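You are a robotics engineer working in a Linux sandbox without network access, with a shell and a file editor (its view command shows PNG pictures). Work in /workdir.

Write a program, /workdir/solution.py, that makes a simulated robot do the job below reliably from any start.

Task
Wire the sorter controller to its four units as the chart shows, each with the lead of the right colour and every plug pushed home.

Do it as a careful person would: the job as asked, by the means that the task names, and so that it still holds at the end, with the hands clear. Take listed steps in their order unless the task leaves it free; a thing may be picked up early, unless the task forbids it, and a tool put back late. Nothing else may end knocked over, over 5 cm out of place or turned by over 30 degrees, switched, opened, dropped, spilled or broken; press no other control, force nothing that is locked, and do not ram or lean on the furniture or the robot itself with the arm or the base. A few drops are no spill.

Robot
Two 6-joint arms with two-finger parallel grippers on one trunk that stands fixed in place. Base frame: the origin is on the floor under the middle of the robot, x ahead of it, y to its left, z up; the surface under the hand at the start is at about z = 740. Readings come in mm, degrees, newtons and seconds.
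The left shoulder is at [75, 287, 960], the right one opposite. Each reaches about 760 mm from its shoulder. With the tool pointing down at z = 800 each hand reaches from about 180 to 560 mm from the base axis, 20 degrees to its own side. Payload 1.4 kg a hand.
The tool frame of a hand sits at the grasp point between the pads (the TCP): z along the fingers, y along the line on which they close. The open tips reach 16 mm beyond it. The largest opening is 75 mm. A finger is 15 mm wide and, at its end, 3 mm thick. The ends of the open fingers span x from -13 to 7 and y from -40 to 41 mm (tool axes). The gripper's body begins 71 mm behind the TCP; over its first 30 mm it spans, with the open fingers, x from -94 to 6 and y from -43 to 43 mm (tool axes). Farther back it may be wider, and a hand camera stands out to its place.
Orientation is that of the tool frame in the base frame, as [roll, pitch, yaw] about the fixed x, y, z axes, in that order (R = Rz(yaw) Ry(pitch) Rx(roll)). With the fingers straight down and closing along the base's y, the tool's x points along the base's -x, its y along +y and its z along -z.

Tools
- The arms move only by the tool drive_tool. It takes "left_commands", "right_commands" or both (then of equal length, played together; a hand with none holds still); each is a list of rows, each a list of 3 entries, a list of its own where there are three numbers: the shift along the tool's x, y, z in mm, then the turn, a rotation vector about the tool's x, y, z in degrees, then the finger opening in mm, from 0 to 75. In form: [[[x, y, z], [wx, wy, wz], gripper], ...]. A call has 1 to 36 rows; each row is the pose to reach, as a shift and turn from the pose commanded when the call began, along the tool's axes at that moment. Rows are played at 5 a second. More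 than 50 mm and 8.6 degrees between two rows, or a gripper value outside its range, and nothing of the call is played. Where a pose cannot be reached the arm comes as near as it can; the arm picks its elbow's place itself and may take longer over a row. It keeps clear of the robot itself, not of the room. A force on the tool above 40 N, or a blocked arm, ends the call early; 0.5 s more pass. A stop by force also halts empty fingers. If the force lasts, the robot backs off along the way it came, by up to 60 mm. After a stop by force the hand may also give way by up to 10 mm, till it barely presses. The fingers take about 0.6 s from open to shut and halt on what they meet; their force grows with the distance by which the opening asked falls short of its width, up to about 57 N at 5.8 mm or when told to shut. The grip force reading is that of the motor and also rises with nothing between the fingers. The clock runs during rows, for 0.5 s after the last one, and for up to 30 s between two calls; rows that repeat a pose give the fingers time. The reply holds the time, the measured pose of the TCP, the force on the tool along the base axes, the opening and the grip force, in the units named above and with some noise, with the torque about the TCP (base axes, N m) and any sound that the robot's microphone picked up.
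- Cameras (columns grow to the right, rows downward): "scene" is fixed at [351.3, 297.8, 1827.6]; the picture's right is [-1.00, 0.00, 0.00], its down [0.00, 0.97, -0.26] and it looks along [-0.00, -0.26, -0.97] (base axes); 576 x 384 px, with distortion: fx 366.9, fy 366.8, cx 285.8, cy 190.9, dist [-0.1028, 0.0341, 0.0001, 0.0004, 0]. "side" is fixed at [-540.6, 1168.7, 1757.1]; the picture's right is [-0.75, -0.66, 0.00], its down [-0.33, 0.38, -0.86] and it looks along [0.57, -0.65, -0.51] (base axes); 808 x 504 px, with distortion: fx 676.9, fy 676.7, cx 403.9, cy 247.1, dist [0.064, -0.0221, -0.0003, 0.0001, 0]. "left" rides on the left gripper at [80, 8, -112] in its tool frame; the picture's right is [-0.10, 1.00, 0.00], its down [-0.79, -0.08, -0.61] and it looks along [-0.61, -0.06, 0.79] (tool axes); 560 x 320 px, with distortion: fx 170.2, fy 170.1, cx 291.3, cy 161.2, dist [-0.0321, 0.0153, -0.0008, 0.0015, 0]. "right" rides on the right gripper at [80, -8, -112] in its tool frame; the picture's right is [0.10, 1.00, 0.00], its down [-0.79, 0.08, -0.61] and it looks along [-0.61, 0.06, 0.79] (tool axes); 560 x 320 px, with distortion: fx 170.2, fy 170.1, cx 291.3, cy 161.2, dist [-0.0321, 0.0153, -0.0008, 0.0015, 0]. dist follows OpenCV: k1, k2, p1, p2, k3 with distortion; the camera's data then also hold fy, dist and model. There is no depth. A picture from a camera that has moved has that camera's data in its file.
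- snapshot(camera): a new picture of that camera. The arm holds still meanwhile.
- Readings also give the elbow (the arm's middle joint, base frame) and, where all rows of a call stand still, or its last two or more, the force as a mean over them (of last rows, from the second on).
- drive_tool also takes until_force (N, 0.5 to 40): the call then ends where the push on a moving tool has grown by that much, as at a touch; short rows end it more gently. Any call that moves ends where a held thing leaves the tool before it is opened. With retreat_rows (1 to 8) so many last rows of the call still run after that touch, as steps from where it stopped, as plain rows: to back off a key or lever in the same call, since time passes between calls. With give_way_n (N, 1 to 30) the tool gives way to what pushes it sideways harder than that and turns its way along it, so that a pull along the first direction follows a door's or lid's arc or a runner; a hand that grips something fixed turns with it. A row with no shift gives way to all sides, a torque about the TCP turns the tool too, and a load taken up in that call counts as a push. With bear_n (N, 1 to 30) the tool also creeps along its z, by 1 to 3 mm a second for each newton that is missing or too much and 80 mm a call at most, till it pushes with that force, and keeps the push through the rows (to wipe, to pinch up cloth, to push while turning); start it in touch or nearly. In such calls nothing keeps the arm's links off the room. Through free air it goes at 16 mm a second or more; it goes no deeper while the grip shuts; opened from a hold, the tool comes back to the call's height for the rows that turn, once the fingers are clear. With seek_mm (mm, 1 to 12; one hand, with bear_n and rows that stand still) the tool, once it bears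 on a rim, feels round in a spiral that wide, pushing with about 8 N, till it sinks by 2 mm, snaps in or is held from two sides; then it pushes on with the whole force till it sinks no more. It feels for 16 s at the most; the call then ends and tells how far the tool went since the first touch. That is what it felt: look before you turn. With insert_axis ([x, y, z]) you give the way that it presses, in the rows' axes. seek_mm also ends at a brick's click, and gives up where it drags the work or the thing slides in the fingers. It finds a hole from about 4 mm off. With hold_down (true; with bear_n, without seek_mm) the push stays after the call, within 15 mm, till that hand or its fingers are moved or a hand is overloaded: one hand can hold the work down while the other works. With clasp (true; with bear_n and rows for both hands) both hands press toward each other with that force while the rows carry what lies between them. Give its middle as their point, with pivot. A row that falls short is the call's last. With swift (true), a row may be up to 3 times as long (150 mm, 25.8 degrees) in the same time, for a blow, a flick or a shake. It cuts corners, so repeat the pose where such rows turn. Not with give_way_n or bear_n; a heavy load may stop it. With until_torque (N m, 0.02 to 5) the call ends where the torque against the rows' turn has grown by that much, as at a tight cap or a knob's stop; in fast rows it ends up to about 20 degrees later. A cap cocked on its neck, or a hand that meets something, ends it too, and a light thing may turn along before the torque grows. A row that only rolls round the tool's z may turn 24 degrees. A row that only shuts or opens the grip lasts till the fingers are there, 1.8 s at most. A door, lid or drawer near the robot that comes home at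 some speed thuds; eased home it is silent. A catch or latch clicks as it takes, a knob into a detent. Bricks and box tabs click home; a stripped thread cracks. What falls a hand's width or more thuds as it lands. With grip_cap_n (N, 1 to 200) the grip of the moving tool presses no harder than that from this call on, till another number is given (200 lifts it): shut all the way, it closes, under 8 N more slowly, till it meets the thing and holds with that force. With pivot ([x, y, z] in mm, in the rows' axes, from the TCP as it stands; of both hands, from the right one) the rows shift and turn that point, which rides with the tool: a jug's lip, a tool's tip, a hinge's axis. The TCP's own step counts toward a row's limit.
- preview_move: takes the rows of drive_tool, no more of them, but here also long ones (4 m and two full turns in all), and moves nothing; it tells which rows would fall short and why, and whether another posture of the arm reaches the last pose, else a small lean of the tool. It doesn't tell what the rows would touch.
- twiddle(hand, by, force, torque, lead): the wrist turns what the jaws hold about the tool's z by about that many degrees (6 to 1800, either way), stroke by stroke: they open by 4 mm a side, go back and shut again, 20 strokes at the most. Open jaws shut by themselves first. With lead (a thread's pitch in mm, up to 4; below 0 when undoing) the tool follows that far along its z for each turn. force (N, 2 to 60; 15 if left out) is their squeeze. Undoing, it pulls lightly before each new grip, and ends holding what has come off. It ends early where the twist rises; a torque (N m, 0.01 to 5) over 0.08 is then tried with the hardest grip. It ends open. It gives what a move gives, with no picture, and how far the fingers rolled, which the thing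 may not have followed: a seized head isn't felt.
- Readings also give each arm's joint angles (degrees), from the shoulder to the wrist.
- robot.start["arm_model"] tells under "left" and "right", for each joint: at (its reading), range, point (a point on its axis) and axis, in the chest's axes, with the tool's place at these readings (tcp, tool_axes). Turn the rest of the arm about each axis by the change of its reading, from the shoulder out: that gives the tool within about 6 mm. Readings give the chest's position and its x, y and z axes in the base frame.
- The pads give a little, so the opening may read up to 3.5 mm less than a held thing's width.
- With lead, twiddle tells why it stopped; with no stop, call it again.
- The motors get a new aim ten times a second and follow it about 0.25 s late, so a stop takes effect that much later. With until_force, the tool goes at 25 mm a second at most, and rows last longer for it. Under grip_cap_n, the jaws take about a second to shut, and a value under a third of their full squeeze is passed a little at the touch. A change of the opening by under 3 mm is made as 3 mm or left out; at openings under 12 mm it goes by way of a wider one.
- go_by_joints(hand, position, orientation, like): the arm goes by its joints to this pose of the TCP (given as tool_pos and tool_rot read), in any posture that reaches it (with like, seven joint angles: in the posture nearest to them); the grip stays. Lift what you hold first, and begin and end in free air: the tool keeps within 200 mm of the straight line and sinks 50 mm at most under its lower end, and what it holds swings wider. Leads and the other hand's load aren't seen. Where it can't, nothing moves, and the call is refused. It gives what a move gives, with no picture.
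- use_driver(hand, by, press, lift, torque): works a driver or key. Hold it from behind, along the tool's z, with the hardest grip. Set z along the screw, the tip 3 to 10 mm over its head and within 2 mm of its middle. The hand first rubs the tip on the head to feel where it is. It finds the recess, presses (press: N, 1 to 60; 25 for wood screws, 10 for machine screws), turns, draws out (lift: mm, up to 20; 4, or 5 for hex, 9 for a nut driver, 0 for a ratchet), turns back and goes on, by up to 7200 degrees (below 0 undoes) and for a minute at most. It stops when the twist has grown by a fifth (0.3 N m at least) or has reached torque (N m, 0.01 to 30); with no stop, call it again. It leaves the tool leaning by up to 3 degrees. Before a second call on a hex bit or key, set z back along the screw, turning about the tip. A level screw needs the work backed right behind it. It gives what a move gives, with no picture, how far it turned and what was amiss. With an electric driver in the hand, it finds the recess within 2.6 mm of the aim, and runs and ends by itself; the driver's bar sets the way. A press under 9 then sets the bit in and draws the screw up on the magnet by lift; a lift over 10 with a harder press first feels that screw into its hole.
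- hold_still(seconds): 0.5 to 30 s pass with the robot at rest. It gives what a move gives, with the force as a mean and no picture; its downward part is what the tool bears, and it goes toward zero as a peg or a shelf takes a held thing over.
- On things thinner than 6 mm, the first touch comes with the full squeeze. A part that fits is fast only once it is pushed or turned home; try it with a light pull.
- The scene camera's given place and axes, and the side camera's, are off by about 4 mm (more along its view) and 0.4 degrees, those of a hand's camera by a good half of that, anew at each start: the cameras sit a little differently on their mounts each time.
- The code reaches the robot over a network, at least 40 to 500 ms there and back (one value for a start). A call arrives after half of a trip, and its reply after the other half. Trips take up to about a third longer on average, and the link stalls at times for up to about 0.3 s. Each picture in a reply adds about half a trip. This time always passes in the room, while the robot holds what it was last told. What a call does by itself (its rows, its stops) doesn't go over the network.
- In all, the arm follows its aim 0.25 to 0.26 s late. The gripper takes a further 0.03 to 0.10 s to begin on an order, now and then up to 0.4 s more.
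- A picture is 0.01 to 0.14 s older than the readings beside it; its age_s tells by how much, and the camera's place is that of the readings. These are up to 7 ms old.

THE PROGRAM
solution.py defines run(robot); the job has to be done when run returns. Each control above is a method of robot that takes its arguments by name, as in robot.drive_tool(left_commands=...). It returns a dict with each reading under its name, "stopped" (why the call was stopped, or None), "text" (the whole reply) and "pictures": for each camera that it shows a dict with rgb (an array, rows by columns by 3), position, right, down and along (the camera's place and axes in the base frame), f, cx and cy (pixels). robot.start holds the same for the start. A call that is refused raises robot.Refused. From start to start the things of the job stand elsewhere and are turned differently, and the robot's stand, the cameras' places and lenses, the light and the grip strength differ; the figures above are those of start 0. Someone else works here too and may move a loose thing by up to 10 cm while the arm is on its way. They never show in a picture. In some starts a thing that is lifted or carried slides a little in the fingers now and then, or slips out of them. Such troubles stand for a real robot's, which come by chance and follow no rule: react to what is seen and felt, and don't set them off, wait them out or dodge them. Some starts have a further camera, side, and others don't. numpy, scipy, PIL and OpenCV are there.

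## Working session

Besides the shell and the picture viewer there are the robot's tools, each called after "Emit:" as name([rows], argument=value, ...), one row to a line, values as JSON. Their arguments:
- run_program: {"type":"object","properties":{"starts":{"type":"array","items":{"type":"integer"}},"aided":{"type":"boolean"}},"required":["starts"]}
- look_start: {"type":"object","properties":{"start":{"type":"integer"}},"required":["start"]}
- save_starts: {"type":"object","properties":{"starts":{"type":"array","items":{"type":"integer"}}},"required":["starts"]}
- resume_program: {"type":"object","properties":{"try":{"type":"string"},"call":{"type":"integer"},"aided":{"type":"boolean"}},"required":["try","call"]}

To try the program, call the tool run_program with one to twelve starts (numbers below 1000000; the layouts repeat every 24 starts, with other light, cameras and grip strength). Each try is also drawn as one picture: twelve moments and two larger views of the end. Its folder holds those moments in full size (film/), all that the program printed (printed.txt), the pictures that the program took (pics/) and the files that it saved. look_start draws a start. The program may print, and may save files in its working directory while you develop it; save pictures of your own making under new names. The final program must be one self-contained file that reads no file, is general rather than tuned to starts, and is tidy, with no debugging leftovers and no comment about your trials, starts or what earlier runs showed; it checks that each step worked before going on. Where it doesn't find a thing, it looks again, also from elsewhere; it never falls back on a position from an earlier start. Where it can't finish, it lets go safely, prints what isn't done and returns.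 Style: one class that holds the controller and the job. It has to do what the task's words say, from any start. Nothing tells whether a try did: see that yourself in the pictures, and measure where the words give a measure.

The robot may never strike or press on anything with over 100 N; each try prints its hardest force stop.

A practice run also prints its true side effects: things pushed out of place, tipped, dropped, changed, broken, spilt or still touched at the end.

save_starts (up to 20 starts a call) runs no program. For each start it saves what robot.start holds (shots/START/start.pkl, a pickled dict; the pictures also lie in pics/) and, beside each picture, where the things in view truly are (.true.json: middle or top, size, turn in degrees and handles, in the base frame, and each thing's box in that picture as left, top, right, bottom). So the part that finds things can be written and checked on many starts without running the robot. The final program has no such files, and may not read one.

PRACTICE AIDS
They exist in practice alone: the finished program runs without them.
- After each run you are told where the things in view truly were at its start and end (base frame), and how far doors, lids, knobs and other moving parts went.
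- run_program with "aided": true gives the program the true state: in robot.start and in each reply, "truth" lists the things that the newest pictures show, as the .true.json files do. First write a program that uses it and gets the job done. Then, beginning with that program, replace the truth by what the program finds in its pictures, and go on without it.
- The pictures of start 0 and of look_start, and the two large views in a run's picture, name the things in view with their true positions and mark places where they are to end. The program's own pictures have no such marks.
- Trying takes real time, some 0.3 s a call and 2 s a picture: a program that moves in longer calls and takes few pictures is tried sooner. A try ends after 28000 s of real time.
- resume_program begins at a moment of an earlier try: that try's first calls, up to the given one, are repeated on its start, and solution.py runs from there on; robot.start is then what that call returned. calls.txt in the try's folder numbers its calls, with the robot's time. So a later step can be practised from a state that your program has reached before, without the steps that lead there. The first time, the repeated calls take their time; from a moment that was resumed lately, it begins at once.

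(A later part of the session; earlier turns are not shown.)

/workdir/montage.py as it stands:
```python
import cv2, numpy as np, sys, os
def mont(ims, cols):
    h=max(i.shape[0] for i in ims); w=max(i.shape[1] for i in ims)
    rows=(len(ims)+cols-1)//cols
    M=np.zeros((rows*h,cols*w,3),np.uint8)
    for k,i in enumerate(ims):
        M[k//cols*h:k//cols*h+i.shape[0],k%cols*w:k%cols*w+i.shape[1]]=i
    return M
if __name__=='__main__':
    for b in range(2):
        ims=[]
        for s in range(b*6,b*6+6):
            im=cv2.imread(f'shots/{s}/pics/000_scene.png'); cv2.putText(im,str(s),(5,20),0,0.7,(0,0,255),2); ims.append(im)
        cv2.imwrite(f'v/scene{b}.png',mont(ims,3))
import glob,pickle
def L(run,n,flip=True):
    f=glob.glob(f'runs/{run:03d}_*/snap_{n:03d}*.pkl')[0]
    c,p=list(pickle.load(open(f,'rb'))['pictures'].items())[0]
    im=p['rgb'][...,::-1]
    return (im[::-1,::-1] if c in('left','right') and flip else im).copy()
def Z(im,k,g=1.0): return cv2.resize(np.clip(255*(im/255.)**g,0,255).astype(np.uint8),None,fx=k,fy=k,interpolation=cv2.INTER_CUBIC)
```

View /workdir/v/a.png

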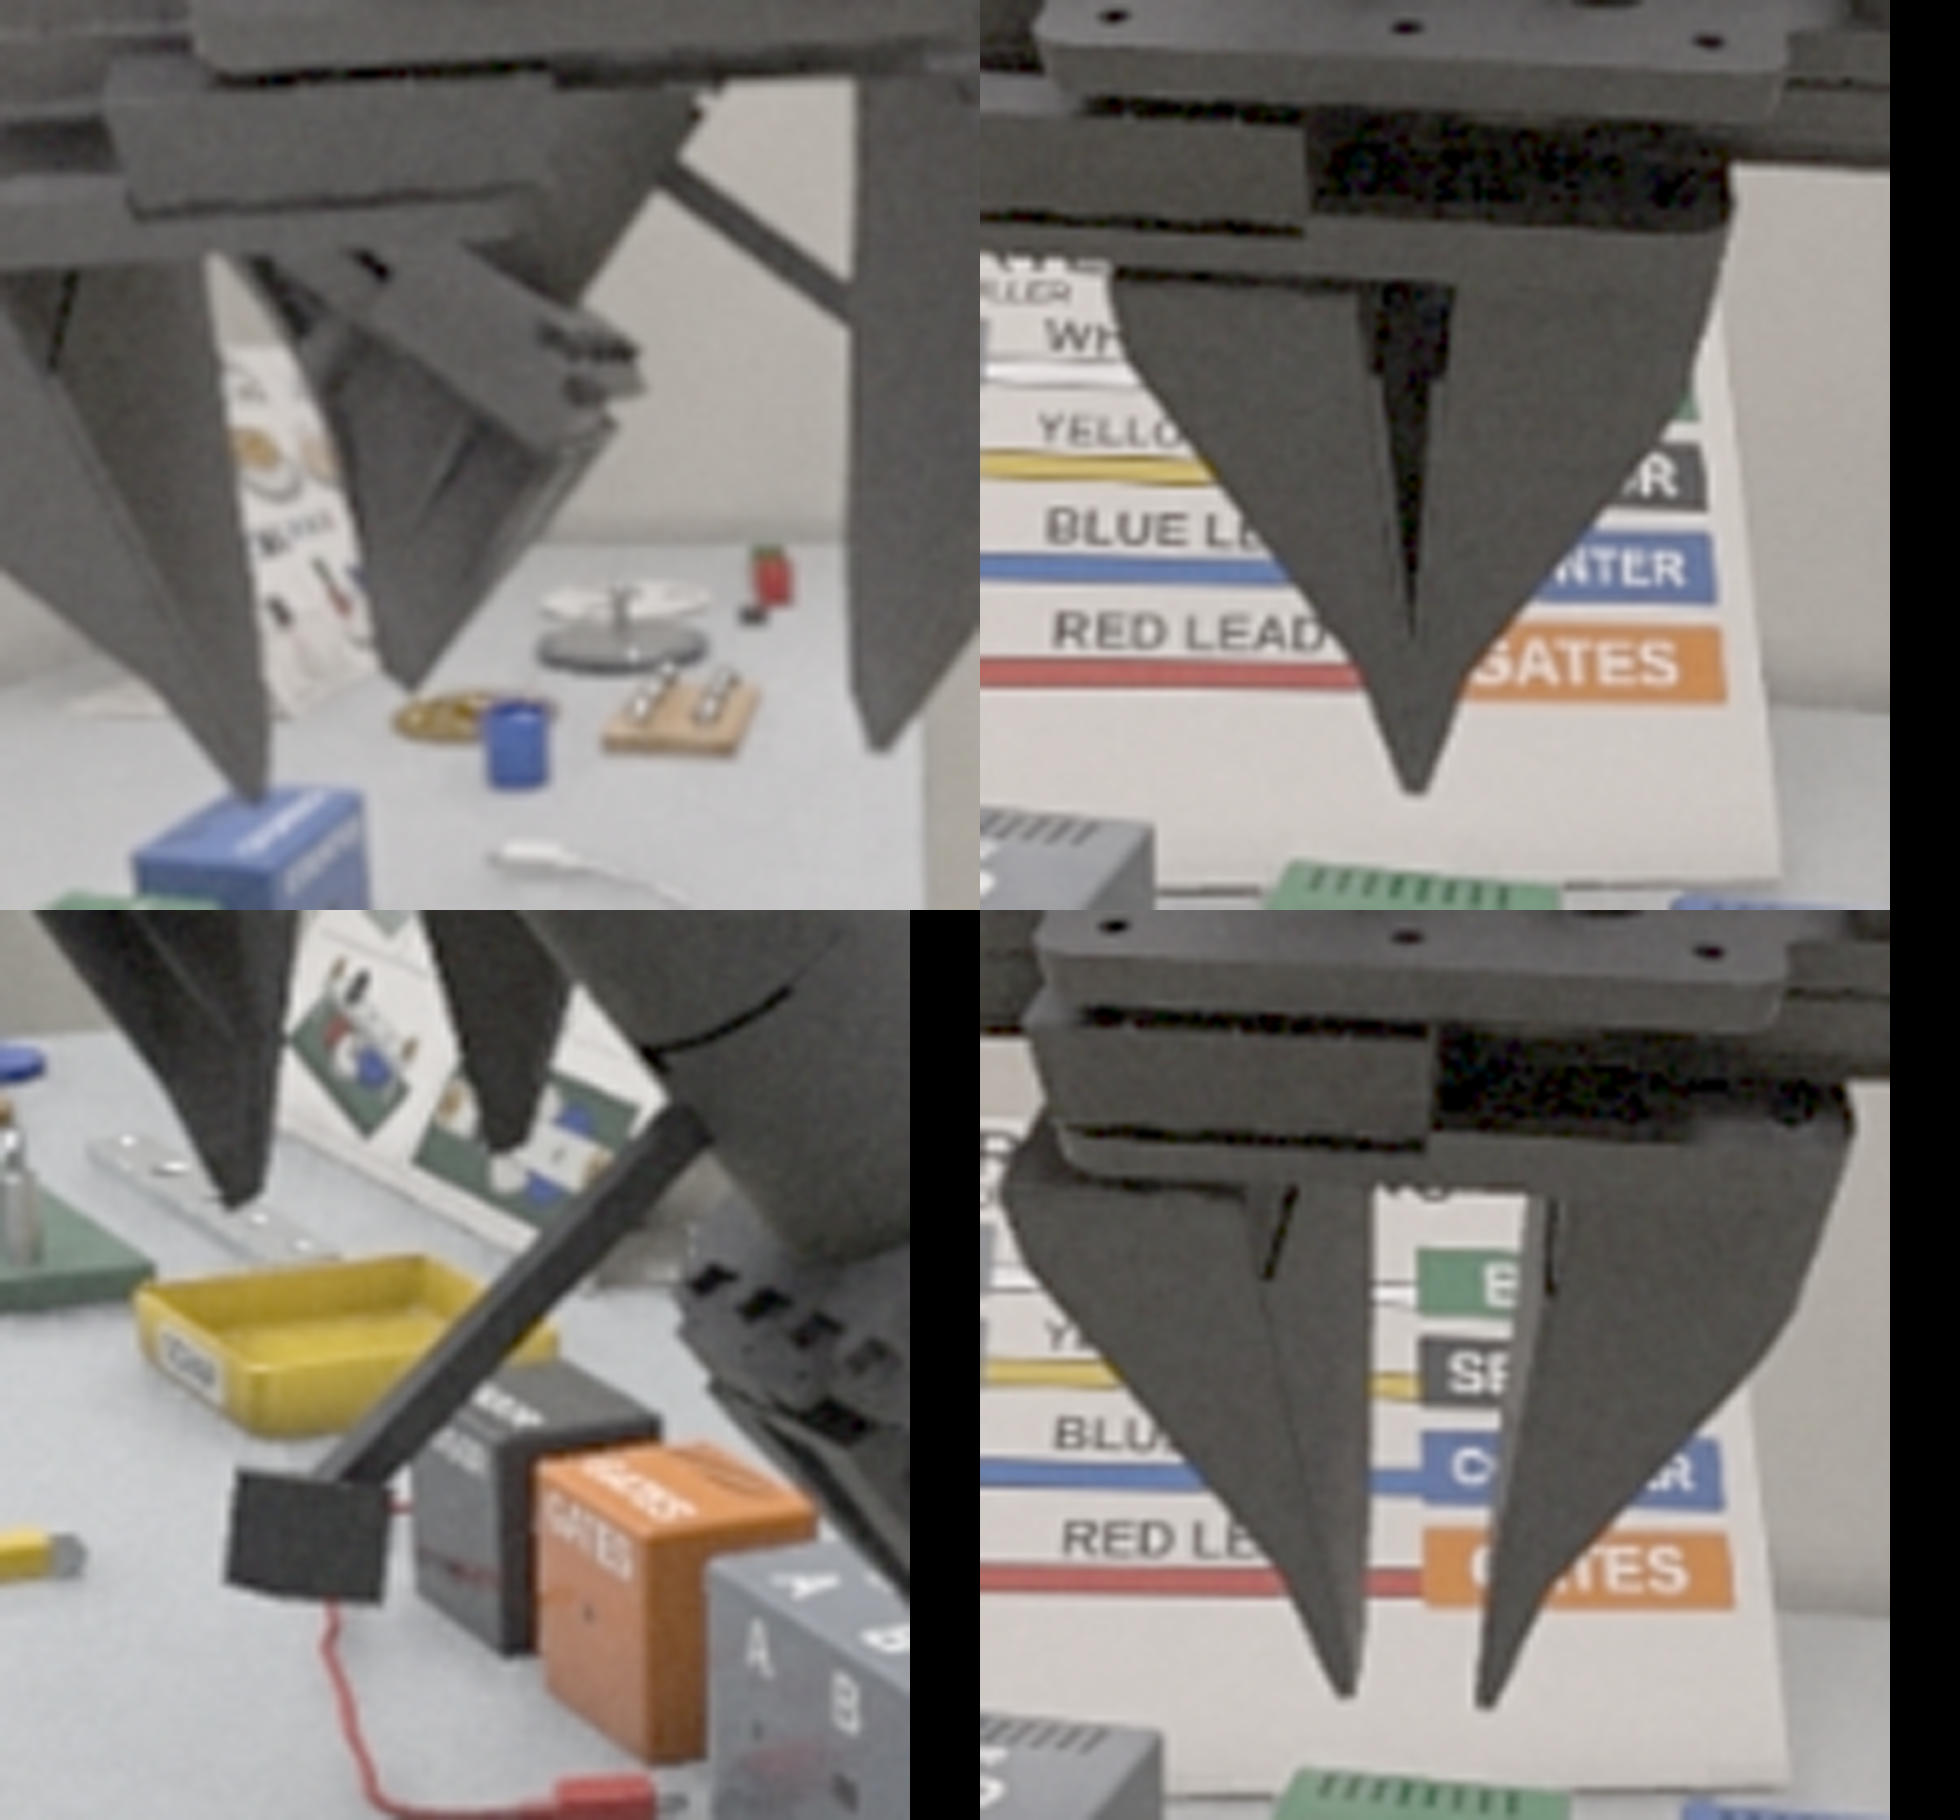

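```bash
cd /workdir; cat > geo.py <<'E'
import numpy as np, cv2, glob, pickle, json
from scipy.spatial.transform import Rotation as Rot
from scipy.optimize import least_squares
np.set_printoptions(precision=2,suppress=True,linewidth=200)
def pic(run,n):
    f=glob.glob(f'runs/{run:03d}_*/snap_{n:03d}*.pkl')[0]
    return list(pickle.load(open(f,'rb'))['pictures'].values())[0]
def camRt(p):
    R=np.array([p['right'],p['down'],p['along']]).T; u,_,v=np.linalg.svd(R); return u@v, np.array(p['position'],float)
def proj(p,R,t,X):
    c=(np.asarray(X,float)-t)@R; x=c[...,0]/c[...,2]; y=c[...,1]/c[...,2]; k1,k2,p1,p2,k3=p['dist']; r=x*x+y*y
    s=1+r*(k1+r*(k2+r*k3))
    return np.stack([p['f']*(x*s+2*p1*x*y+p2*(r+2*x*x))+p['cx'], p['fy']*(y*s+p1*(r+2*y*y)+2*p2*x*y)+p['cy']],-1)
def ray(p,R,uv):
    K=np.array([[p['f'],0,p['cx']],[0,p['fy'],p['cy']],[0,0,1]])
    xy=cv2.undistortPoints(np.asarray(uv,float).reshape(-1,1,2),K,np.array(p['dist'])).reshape(-1,2)
    return np.c_[xy,np.ones(len(xy))]@R.T
E
python3 - <<'E'
from geo import *
def unflip(pts,x0,y0,k): 
    q=(np.array(pts,float)+.5)/k-.5+[x0,y0]; return np.c_[559-q[:,0],319-q[:,1]]
A=pic(4,7); B=pic(4,13)
a=dict(sTL=(62,133),sBL=(181,392),sBR=(468,380),sS=(278,268),gTL=(572,98),gTR=(885,95),gBL=(590,375),gBR=(872,360),gS=(724,246),cBL=(1024,348),cBR=(1790,308),A=(1168,224),B=(1357,216),C=(1545,207),D=(1744,198))
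b=dict(cBL=(62,1092),cBR=(797,1177),A=(108,981),B=(298,1001),C=(480,1021),D=(665,1042),bTL=(953,932),bBL=(950,1196),bBR=(1228,1230),bS=(1099,1090),nBL=(1348,1244),nBR=(1638,1275),nTR=(1757,1018),nS=(1540,1139))
ua=unflip(list(a.values()),80,110,4); ub=unflip(np.array(list(b.values()))-[0,760],0,90,4)
def model(x,name):
    W,H,hs,CW,pitch,chs=x[:6]
    k='sgcbn'.index(name[0]) if len(name)>1 else 2
    bx,by,yaw=x[6+3*k:9+3*k]
    if len(name)==1: u,z=(1.5-'ABCD'.index(name))*pitch,chs
    elif name[1]=='S': u,z=0,hs
    else: u=(CW if k==2 else W)/2*(1 if name[2]=='L' else -1); z=H if name[1]=='T' else 0
    return [bx-np.sin(yaw)*u,by+np.cos(yaw)*u,740+z]
def res(x):
    r=[]
    for j,(P,d,u) in enumerate([(A,a,ua),(B,b,ub)]):
        R,t=camRt(P); e=x[21+6*j:27+6*j]
        R=Rot.from_rotvec(e[:3]).as_matrix()@R; t=t+e[3:]
        r+=list((proj(P,R,t,[model(x,n) for n in d])-u).ravel()/.5)+list(e[:3]/.07)+list(e[3:]/5)
    return r
x0=np.r_[60,65,35,200,45,35, 500,200,0,500,120,0,500,-50,0,500,-220,0,500,-310,0,np.zeros(12)]
s=least_squares(res,x0); x=s.x
print(x[:6]); print(x[6:21].reshape(5,3)*[1,1,57.3]); print(x[21:].reshape(2,6)*[57.3,57.3,57.3,1,1,1]); print(s.fun*.5)
E
```

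```text
[ 72.38  71.    35.55 216.86  51.1   35.72]
[[ 487.58  242.09   -0.19]
 [ 488.43  136.29   -2.14]
 [ 487.57  -50.23   -0.08]
 [ 487.65 -237.26   -0.23]
 [ 488.08 -341.54    0.84]]
[[-1.28  0.47  1.36  0.51  1.75 -5.42]
 [-1.33 -1.5   0.76 -0.51 -1.75 -0.59]]
[-0.22  1.02  0.64 -0.88  0.81 -0.31 -1.09  0.45  2.78 -1.98 -0.19 -0.43 -1.64  1.53  0.06  0.02 -1.39  0.59 -0.34 -0.32  0.24 -0.67  0.35  0.17  0.    0.43 -0.14  0.3  -0.11  0.09 -0.16  0.06  0.17
  0.05  0.17 -0.54  0.69  0.66  0.17 -0.08 -0.65 -0.19 -0.03 -0.17  0.03 -0.17 -0.16 -0.14 -0.29 -0.35 -0.26  0.03  0.63  0.02  0.01 -0.35 -0.43 -0.12  0.74 -0.16 -0.95  0.97  0.7  -0.02 -0.17 -0.19
  0.09 -0.05 -0.17 -0.06]
```

```bash
cd /workdir; cat > lay.py <<'E'
from geo import *
from montage import mont
def top(p,z,xr=(200,760),yr=(-620,620),k=0.6):
    R,t=camRt(p)
    xs=np.arange(xr[1],xr[0],-1/k); ys=np.arange(yr[1],yr[0],-1/k)
    X=np.stack(np.broadcast_arrays(xs[:,None],ys[None,:],z),-1)
    uv=proj(p,R,t,X).astype(np.float32)
    return cv2.remap(p['rgb'][...,::-1].copy(),uv[...,0],uv[...,1],cv2.INTER_CUBIC)
def truth(s):
    th={}
    for f in glob.glob(f'shots/{s}/pics/*.true.json'):
        for t in json.load(open(f))['things']: th[(t['name'],tuple(t['centre']))]=t
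    return list(th.values())
if __name__=='__main__':
  for b in range(2):
    ims=[]
    for s in range(12*b,12*b+12):
        st=pickle.load(open(f'shots/{s}/start.pkl','rb'))
        c='scene' if s not in(6,18) else 'side'
        im=top(st['pictures'][c],810.,k=.5)
        for x in range(300,701,100): cv2.line(im,(0,int((760-x)*.5)),(8,int((760-x)*.5)),(0,0,255))
        for t in truth(s):
            if 'plug' in t['name']:
                c=np.array(t['centre'][:2]); a=np.radians(t['yaw']+90); d=np.array([np.cos(a),np.sin(a)]); n=np.array([-d[1],d[0]])
                q=np.array([c+d*i*20+n*j*8 for i,j in[(1,1),(1,-1),(-1,-1),(-1,1)]])
                cv2.polylines(im,[np.int32(np.c_[620-q[:,1],760-q[:,0]]*.5*8)],True,(255,0,255),1,cv2.LINE_AA,3)
        cv2.putText(im,str(s),(15,20),0,0.7,(0,0,255),2); ims.append(im)
    cv2.imwrite(f'v/lay{b}.png',mont(ims,3))
E
python3 lay.py
```

```text
(no output)
```

View /workdir/v/lay0.png

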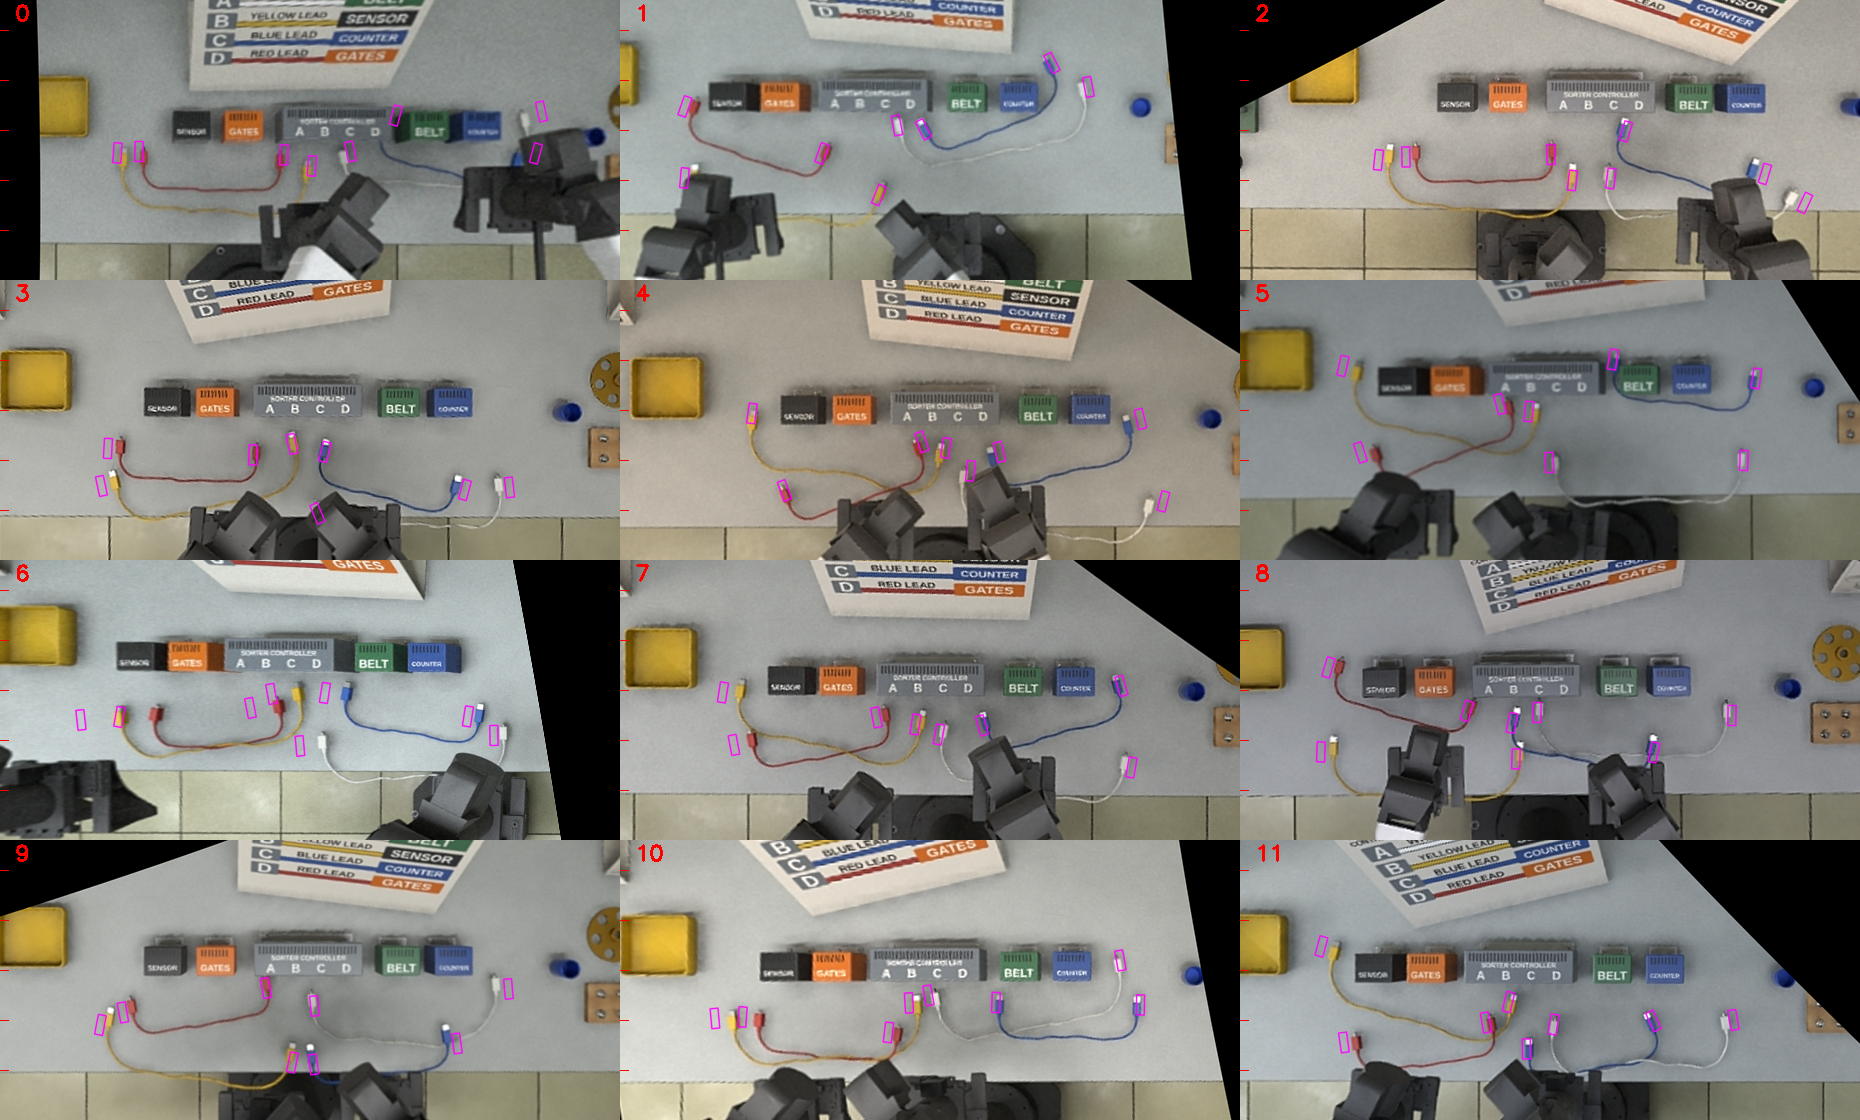

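View /workdir/v/lay1.png

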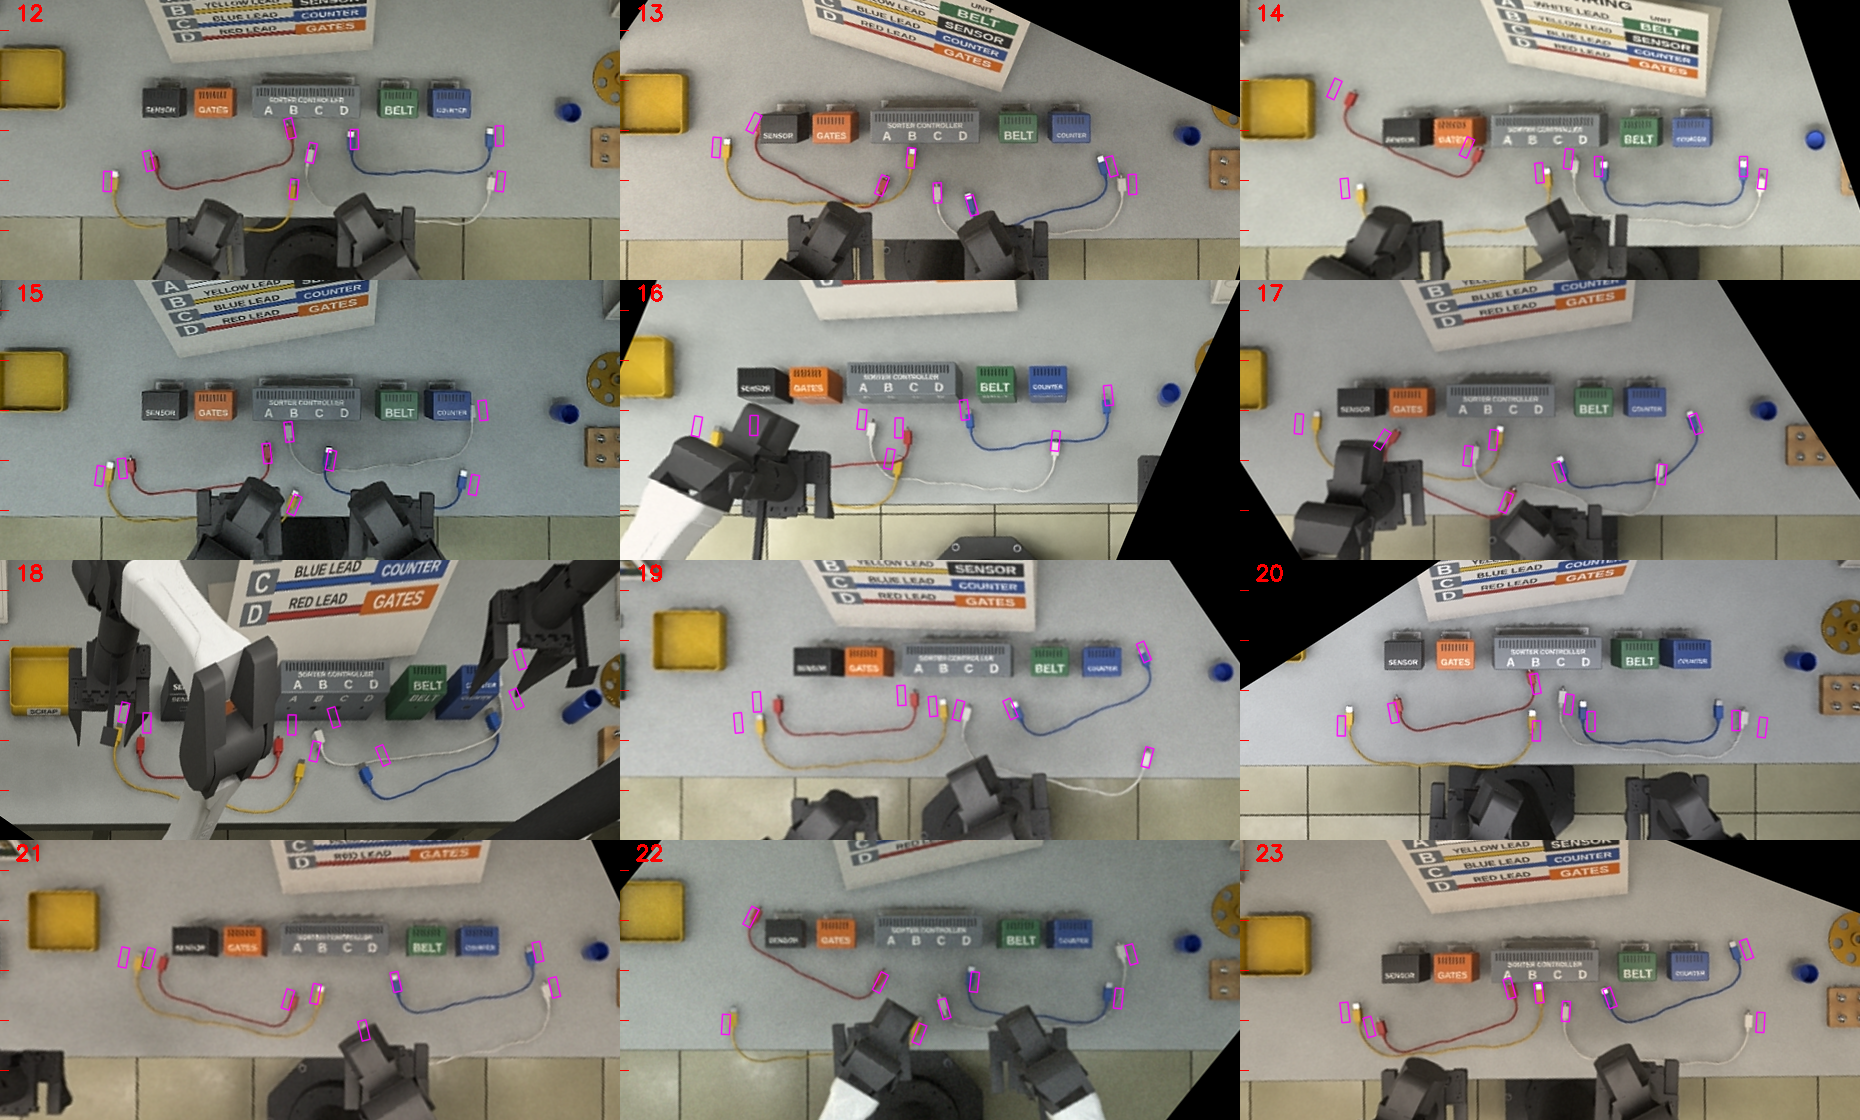

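```bash
cd /workdir; cat > cal_box.py <<'E'
from geo import *
from montage import mont
import sys
def boxes(d):
    W,H,D,CW,y1,y2,r=d[:7]
    return [(y2,W),(y1,W),(0,CW),(-y1,W),(-y2,W)]
def edge_points(d,eye,ref=None):
    """axis points of rounded edges"""
    W,H,D,CW,y1,y2,r=d[:7]
    out=[]
    for bi,(yc,w) in enumerate(boxes(d)):
        lo=np.array([r,yc-w/2+r,r]); hi=np.array([D-r,yc+w/2-r,H-r])
        for ax in range(3):
            a,b=[i for i in range(3) if i!=ax]
            for sa in(-1,1):
                for sb in(-1,1):
                    n=30 if (ax==1 and bi==2) else 10
                    s=(np.arange(n)+1)/(n+1)
                    P=np.zeros((n,3)); P[:,ax]=lo[ax]+s*(hi[ax]-lo[ax]); P[:,a]=hi[a] if sa>0 else lo[a]; P[:,b]=hi[b] if sb>0 else lo[b]
                    na=np.eye(3)[a]*sa; nb=np.eye(3)[b]*sb; T=np.eye(3)[ax]
                    v=eye-P; v/=np.linalg.norm(v,axis=1)[:,None]
                    va=v@na; vb=v@nb
                    vis=np.maximum(va,vb)>0.1
                    sil=np.minimum(va,vb)<0
                    N=np.cross(v,T); N/=np.linalg.norm(N,axis=1)[:,None]; N*=np.sign(N@(na+nb))[:,None]
                    N[~sil]=(na+nb)/2**.5
                    vis&=sil|(np.minimum(va,vb)>.15)
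                    out.append(np.c_[P+r*N,np.tile(T,(n,1)),vis,sil,np.full(n,bi)])
    return np.vstack(out)
def hidden(d,eye,P):
    W,H,D=d[:3]; h=np.zeros(len(P),bool)
    for yc,w in boxes(d):
        lo=np.array([2,yc-w/2+2,0]); hi=np.array([D-2,yc+w/2-2,H-2])
        v=eye-P; t0=(lo-P)/v; t1=(hi-P)/v
        a=np.minimum(t0,t1).max(1); b=np.maximum(t0,t1).min(1)
        h|=(a<b)&(b>0)&(a<1)&((b-a)*np.linalg.norm(v,axis=1)>1)
    return h
def prep(p):
    im=np.sqrt(p['rgb'].astype(np.float32)/255)
    return cv2.GaussianBlur(im,(0,0),0.5)
def measure(img,uv,nn,reach):
    s=np.arange(-reach-1,reach+1.01,.25); tt=np.c_[-nn[:,1],nn[:,0]]
    prof=0
    for o in(-1,0,1):
        g=(uv[:,None]+s[None,:,None]*nn[:,None]+o*tt[:,None]).astype(np.float32)
        prof=prof+cv2.remap(img,g[...,0],g[...,1],cv2.INTER_CUBIC,borderMode=cv2.BORDER_REPLICATE)/3
    G=np.linalg.norm(prof[:,4:]-prof[:,:-4],axis=2); s=s[2:-2]
    pk=(G[:,1:-1]>=G[:,2:])&(G[:,1:-1]>G[:,:-2])
    sc=np.where(pk,np.minimum(G[:,1:-1],.12)*np.exp(-.5*(s[1:-1]/reach)**2*2)+.1*G[:,1:-1],0)
    k=sc.argmax(1)+1; i=np.arange(len(k))
    a,b,c=G[i,k-1],G[i,k],G[i,k+1]
    off=s[k]+.25*.5*(a-c)/np.minimum(a-2*b+c,-1e-9)
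    return off,np.where(sc.max(1)>0,b,0)
def pose(v,e):
    return Rot.from_rotvec(e[:3]).as_matrix()@v['R'], v['t']+e[3:]
def collect(v,d,reach):
    E=edge_points(d,v['t']); ok=(E[:,6]>0)&~hidden(d,v['t'],E[:,:3])&(((E[:,:3]-v['t'])@v['R'][:,2])>30)
    c=(E[:,:3]-v['t'])@v['R']; ok&=(np.abs(c[:,0])<2.0*c[:,2])&(np.abs(c[:,1])<1.2*c[:,2])
    uv=proj(v['p'],v['R'],v['t'],E[:,:3]); h,w=v['img'].shape[:2]
    ok&=(uv[:,0]>4)&(uv[:,0]<w-5)&(uv[:,1]>4)&(uv[:,1]<h-5)
    if 'mask' in v: ok[ok]&=~v['mask'][uv[ok,1].round().astype(int),uv[ok,0].round().astype(int)]
    idx=np.where(ok)[0]; uv=uv[idx]
    t=proj(v['p'],v['R'],v['t'],E[idx,:3]+E[idx,3:6])-uv; t/=np.linalg.norm(t,axis=1)[:,None]; nn=np.c_[-t[:,1],t[:,0]]
    off,g=measure(v['img'],uv,nn,reach)
    k=g>.012
    return idx[k],(uv+off[:,None]*nn)[k],nn[k],np.minimum(g[k]/.05,1)
def fitview(v,d,reaches=(8,6,4,3,2,2)):
    for reach in reaches:
        idx,q,nn,w=collect(v,d,reach); P=edge_points(d,v['t'])[idx,:3]
        f=lambda e:w*((proj(v['p'],*pose(v,e),P)-q)*nn).sum(1)
        s=least_squares(f,np.zeros(6),loss='cauchy',f_scale=reach/5,x_scale=[.01]*3+[2]*3)
        v['R'],v['t']=pose(v,s.x)
    return len(idx),np.median(np.abs(s.fun)),np.mean(np.abs(s.fun)<.5)
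def draw(v,d,k=3):
    im=cv2.resize(v['p']['rgb'][...,::-1],None,fx=k,fy=k,interpolation=cv2.INTER_CUBIC)
    idx,q,nn,w=collect(v,d,2); uv=proj(v['p'],v['R'],v['t'],edge_points(d,v['t'])[idx,:3])
    for a,b in zip(uv,q):
        cv2.circle(im,tuple(np.int32(((a+.5)*k-.5)*8)),10,(0,255,0) if np.linalg.norm(a-b)<.5 else (0,0,255),-1,cv2.LINE_AA,3)
    return im
def coarse(v,d):
    E=edge_points(d,v['t']); E=E[(E[:,6]>0)&~hidden(d,v['t'],E[:,:3])]
    im=cv2.GaussianBlur(v['img'],(0,0),1.2); gx=cv2.Sobel(im,-1,1,0)/8; gy=cv2.Sobel(im,-1,0,1)/8
    uv=proj(v['p'],v['R'],v['t'],E[:,:3]); t=proj(v['p'],v['R'],v['t'],E[:,:3]+E[:,3:6])-uv; t/=np.linalg.norm(t,axis=1)[:,None]
    a=np.radians(np.arange(-6,6.1,.75)); best=(-1,)
    c=(E[:,:3]-v['t'])@v['R']; ok=(np.abs(c[:,0])<1.6*c[:,2]); E=E[ok]; t=t[ok]
    for e in np.stack(np.meshgrid(a,a,a),-1).reshape(-1,3):
        R,tt=pose(v,np.r_[e,0,0,0]); u=proj(v['p'],R,tt,E[:,:3]).astype(np.float32)[None]
        X=cv2.remap(gx,u[...,0],u[...,1],1)[0]; Y=cv2.remap(gy,u[...,0],u[...,1],1)[0]
        sc=np.minimum(np.linalg.norm(-t[:,1:]*X+t[:,:1]*Y,axis=1),.025).sum()-np.minimum(np.linalg.norm(t[:,:1]*X+t[:,1:]*Y,axis=1),.025).sum()
        if sc>best[0]: best=(sc,R)
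    v['R']=best[1]
def gripmask(p):
    g=cv2.GaussianBlur(p['rgb'].astype(np.float32),(0,0),1).max(2)
    m=np.zeros(g.shape,np.uint8)
    poly=np.array([(205,0),(370,0),(385,60),(400,100),(330,186),(308,180),(305,95),(235,95),(235,186),(215,186),(135,100),(150,55)])
    if p['right'][0]*1<0 and 0: pass
    return poly
if __name__=='__main__':
    d=np.array([70,70,60,210,182,284,1.5]); V=[]
    for run,ns,org in [(4,[1,2,4,6,7,8,9,10,12,13,14,15],(488,-50,740)),(5,[3,8],(482,45,740))]:
        for n in ns:
            p=pic(run,n); R,t=camRt(p); v=dict(p=p,R=R,t=t-org,img=prep(p),R0=R,t0=t-org)
            coarse(v,d); print(run,n,fitview(v,d),Rot.from_matrix(v['R']@R.T).as_rotvec(degrees=True),v['t']-v['t0']); V.append(v)
    for it in range(4):
        M=[collect(v,d,2) for v in V]
        def f(x):
            dd=np.r_[x[:7]]; r=[(dd[3]-210)*30]
            for j,(v,(idx,q,nn,w)) in enumerate(zip(V,M)):
                r=np.r_[r,w*((proj(v['p'],*pose(v,x[7+6*j:13+6*j]),edge_points(dd,v['t'])[idx,:3])-q)*nn).sum(1)]
            return r
        from scipy.sparse import lil_matrix
        S=lil_matrix((1+sum(len(m[0]) for m in M),7+6*len(V))); S[:,:7]=1; o=1
        for j,m in enumerate(M): S[o:o+len(m[0]),7+6*j:13+6*j]=1; o+=len(m[0])
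        s=least_squares(f,np.r_[d,np.zeros(6*len(V))],loss='cauchy',f_scale=.3,x_scale='jac',jac_sparsity=S,max_nfev=8)
        d=s.x[:7]
        for j,v in enumerate(V): v['R'],v['t']=pose(v,s.x[7+6*j:13+6*j])
        print(d,np.median(np.abs(s.fun)))
    for v in V: print(Rot.from_matrix(v['R']@v['R0'].T).as_rotvec(degrees=True),v['t']-v['t0'],v['t'])
    pickle.dump((V,d),open('v/V.pkl','wb'))
    cv2.imwrite('v/a.png',mont([draw(V[i],d)[::-1,::-1][300:750] for i in (0,4,9,12)],1))
E
time python3 cal_box.py
```

```text
4 1 (391, np.float64(0.31410279586978596), np.float64(0.6214833759590793)) [-1.46 -3.18  1.35] [ -4.55  -7.17 -33.17]
4 2 (463, np.float64(0.39467933645430686), np.float64(0.5615550755939525)) [-1.14 -3.07  0.2 ] [  4.61   3.72 -10.39]
4 4 (261, np.float64(0.249554725477284), np.float64(0.6551724137931034)) [-1.56 -2.35  1.54] [  0.79  -9.86 -19.18]
4 6 (318, np.float64(0.3854654123981868), np.float64(0.5566037735849056)) [-1.39 -2.34  1.31] [  3.43  -1.61 -21.16]
4 7 (276, np.float64(0.3559418933655698), np.float64(0.6231884057971014)) [-1.48  1.04 -1.85] [ 3.07  7.8  -6.81]
4 8 (359, np.float64(0.43603197740968586), np.float64(0.5459610027855153)) [-2.03  2.25 -0.17] [3.47 8.79 0.79]
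4 9 (320, np.float64(0.3614875135207021), np.float64(0.575)) [-0.94  2.7   1.17] [ 6.68 -1.29 -0.25]
4 10 (404, np.float64(0.291939691921528), np.float64(0.6138613861386139)) [-0.95 -2.65  0.14] [ 2.69  2.15 -5.59]
4 12 (296, np.float64(0.3771170156987085), np.float64(0.5878378378378378)) [-1.36 -6.32  0.48] [ -1.86   1.94 -21.68]
4 13 (228, np.float64(0.4668722696805657), np.float64(0.5043859649122807)) [ 0.13 -1.82  2.52] [ 1.54 -4.72 -1.81]
4 14 (241, np.float64(0.3671464860309006), np.float64(0.5809128630705395)) [-3.35 -1.86 -1.57] [ 3.31 16.83 -5.69]
4 15 (170, np.float64(0.35038945145897116), np.float64(0.611764705882353)) [-1.04 -3.34  1.15] [ 3.18  1.62 -9.88]
5 3 (416, np.float64(0.46360343263848036), np.float64(0.5144230769230769)) [ 0.38 -4.97  0.96] [-7.56 -0.06 -6.64]
5 8 (414, np.float64(0.5924249583502881), np.float64(0.4613526570048309)) [ 0.59 -8.44  1.38] [-14.4   -3.22 -24.07]
[ 71.57  70.1   58.74 210.   182.07 283.76   1.3 ] 0.34691701463137087
[ 72.13  70.15  58.3  210.   182.02 283.69   1.26] 0.3332536458315299
[ 72.4   70.19  58.04 210.   181.94 283.6    1.25] 0.3234937934162684
[ 72.58  70.28  57.76 210.   181.79 283.54   1.24] 0.31941177101472185
[-1.49 -3.17  1.32] [ -5.05  -6.4  -33.03] [-287.25  249.9   186.77]
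[-1.14 -3.04  0.21] [  4.3    3.19 -10.21] [-279.3  -157.31  208.89]
[-1.57 -2.32  1.6 ] [  0.53  -8.8  -19.04] [-176.37  249.5   129.86]
[-1.38 -2.36  1.37] [  2.63  -2.2  -20.79] [-172.27  186.9   123.71]
[-1.37  0.98 -1.72] [ 2.96  5.97 -6.54] [-144.84  191.77  108.96]
[-1.99  2.25 -0.05] [3.54 7.87 0.62] [-175.86  106.07  154.32]
[-0.87  2.75  1.28] [ 6.82 -1.49 -0.29] [-144.08   95.51  117.51]
[-0.91 -2.62  0.19] [ 2.73  1.87 -5.7 ] [-173.17  -20.13  144.7 ]
[-1.34 -6.31  0.43] [ -2.06   3.12 -21.53] [-176.16 -185.38  125.77]
[ 0.15 -1.82  2.53] [ 1.28 -4.1  -1.78] [-146.92 -192.    107.62]
[-3.34 -1.85 -1.58] [ 2.76 15.98 -5.42] [-168.74 -263.02  140.18]
[-1.15 -3.35  1.08] [ 2.89  2.26 -9.71] [-144.61 -277.34   99.59]
[ 0.37 -4.92  0.96] [-6.55  1.1  -7.25] [-219.05 -199.    199.25]
[ 0.63 -8.39  1.37] [-14.04  -2.17 -24.31] [-226.44 -202.57  181.99]
real	0m31.957s
user	0m31.828s
sys	0m0.228s
```

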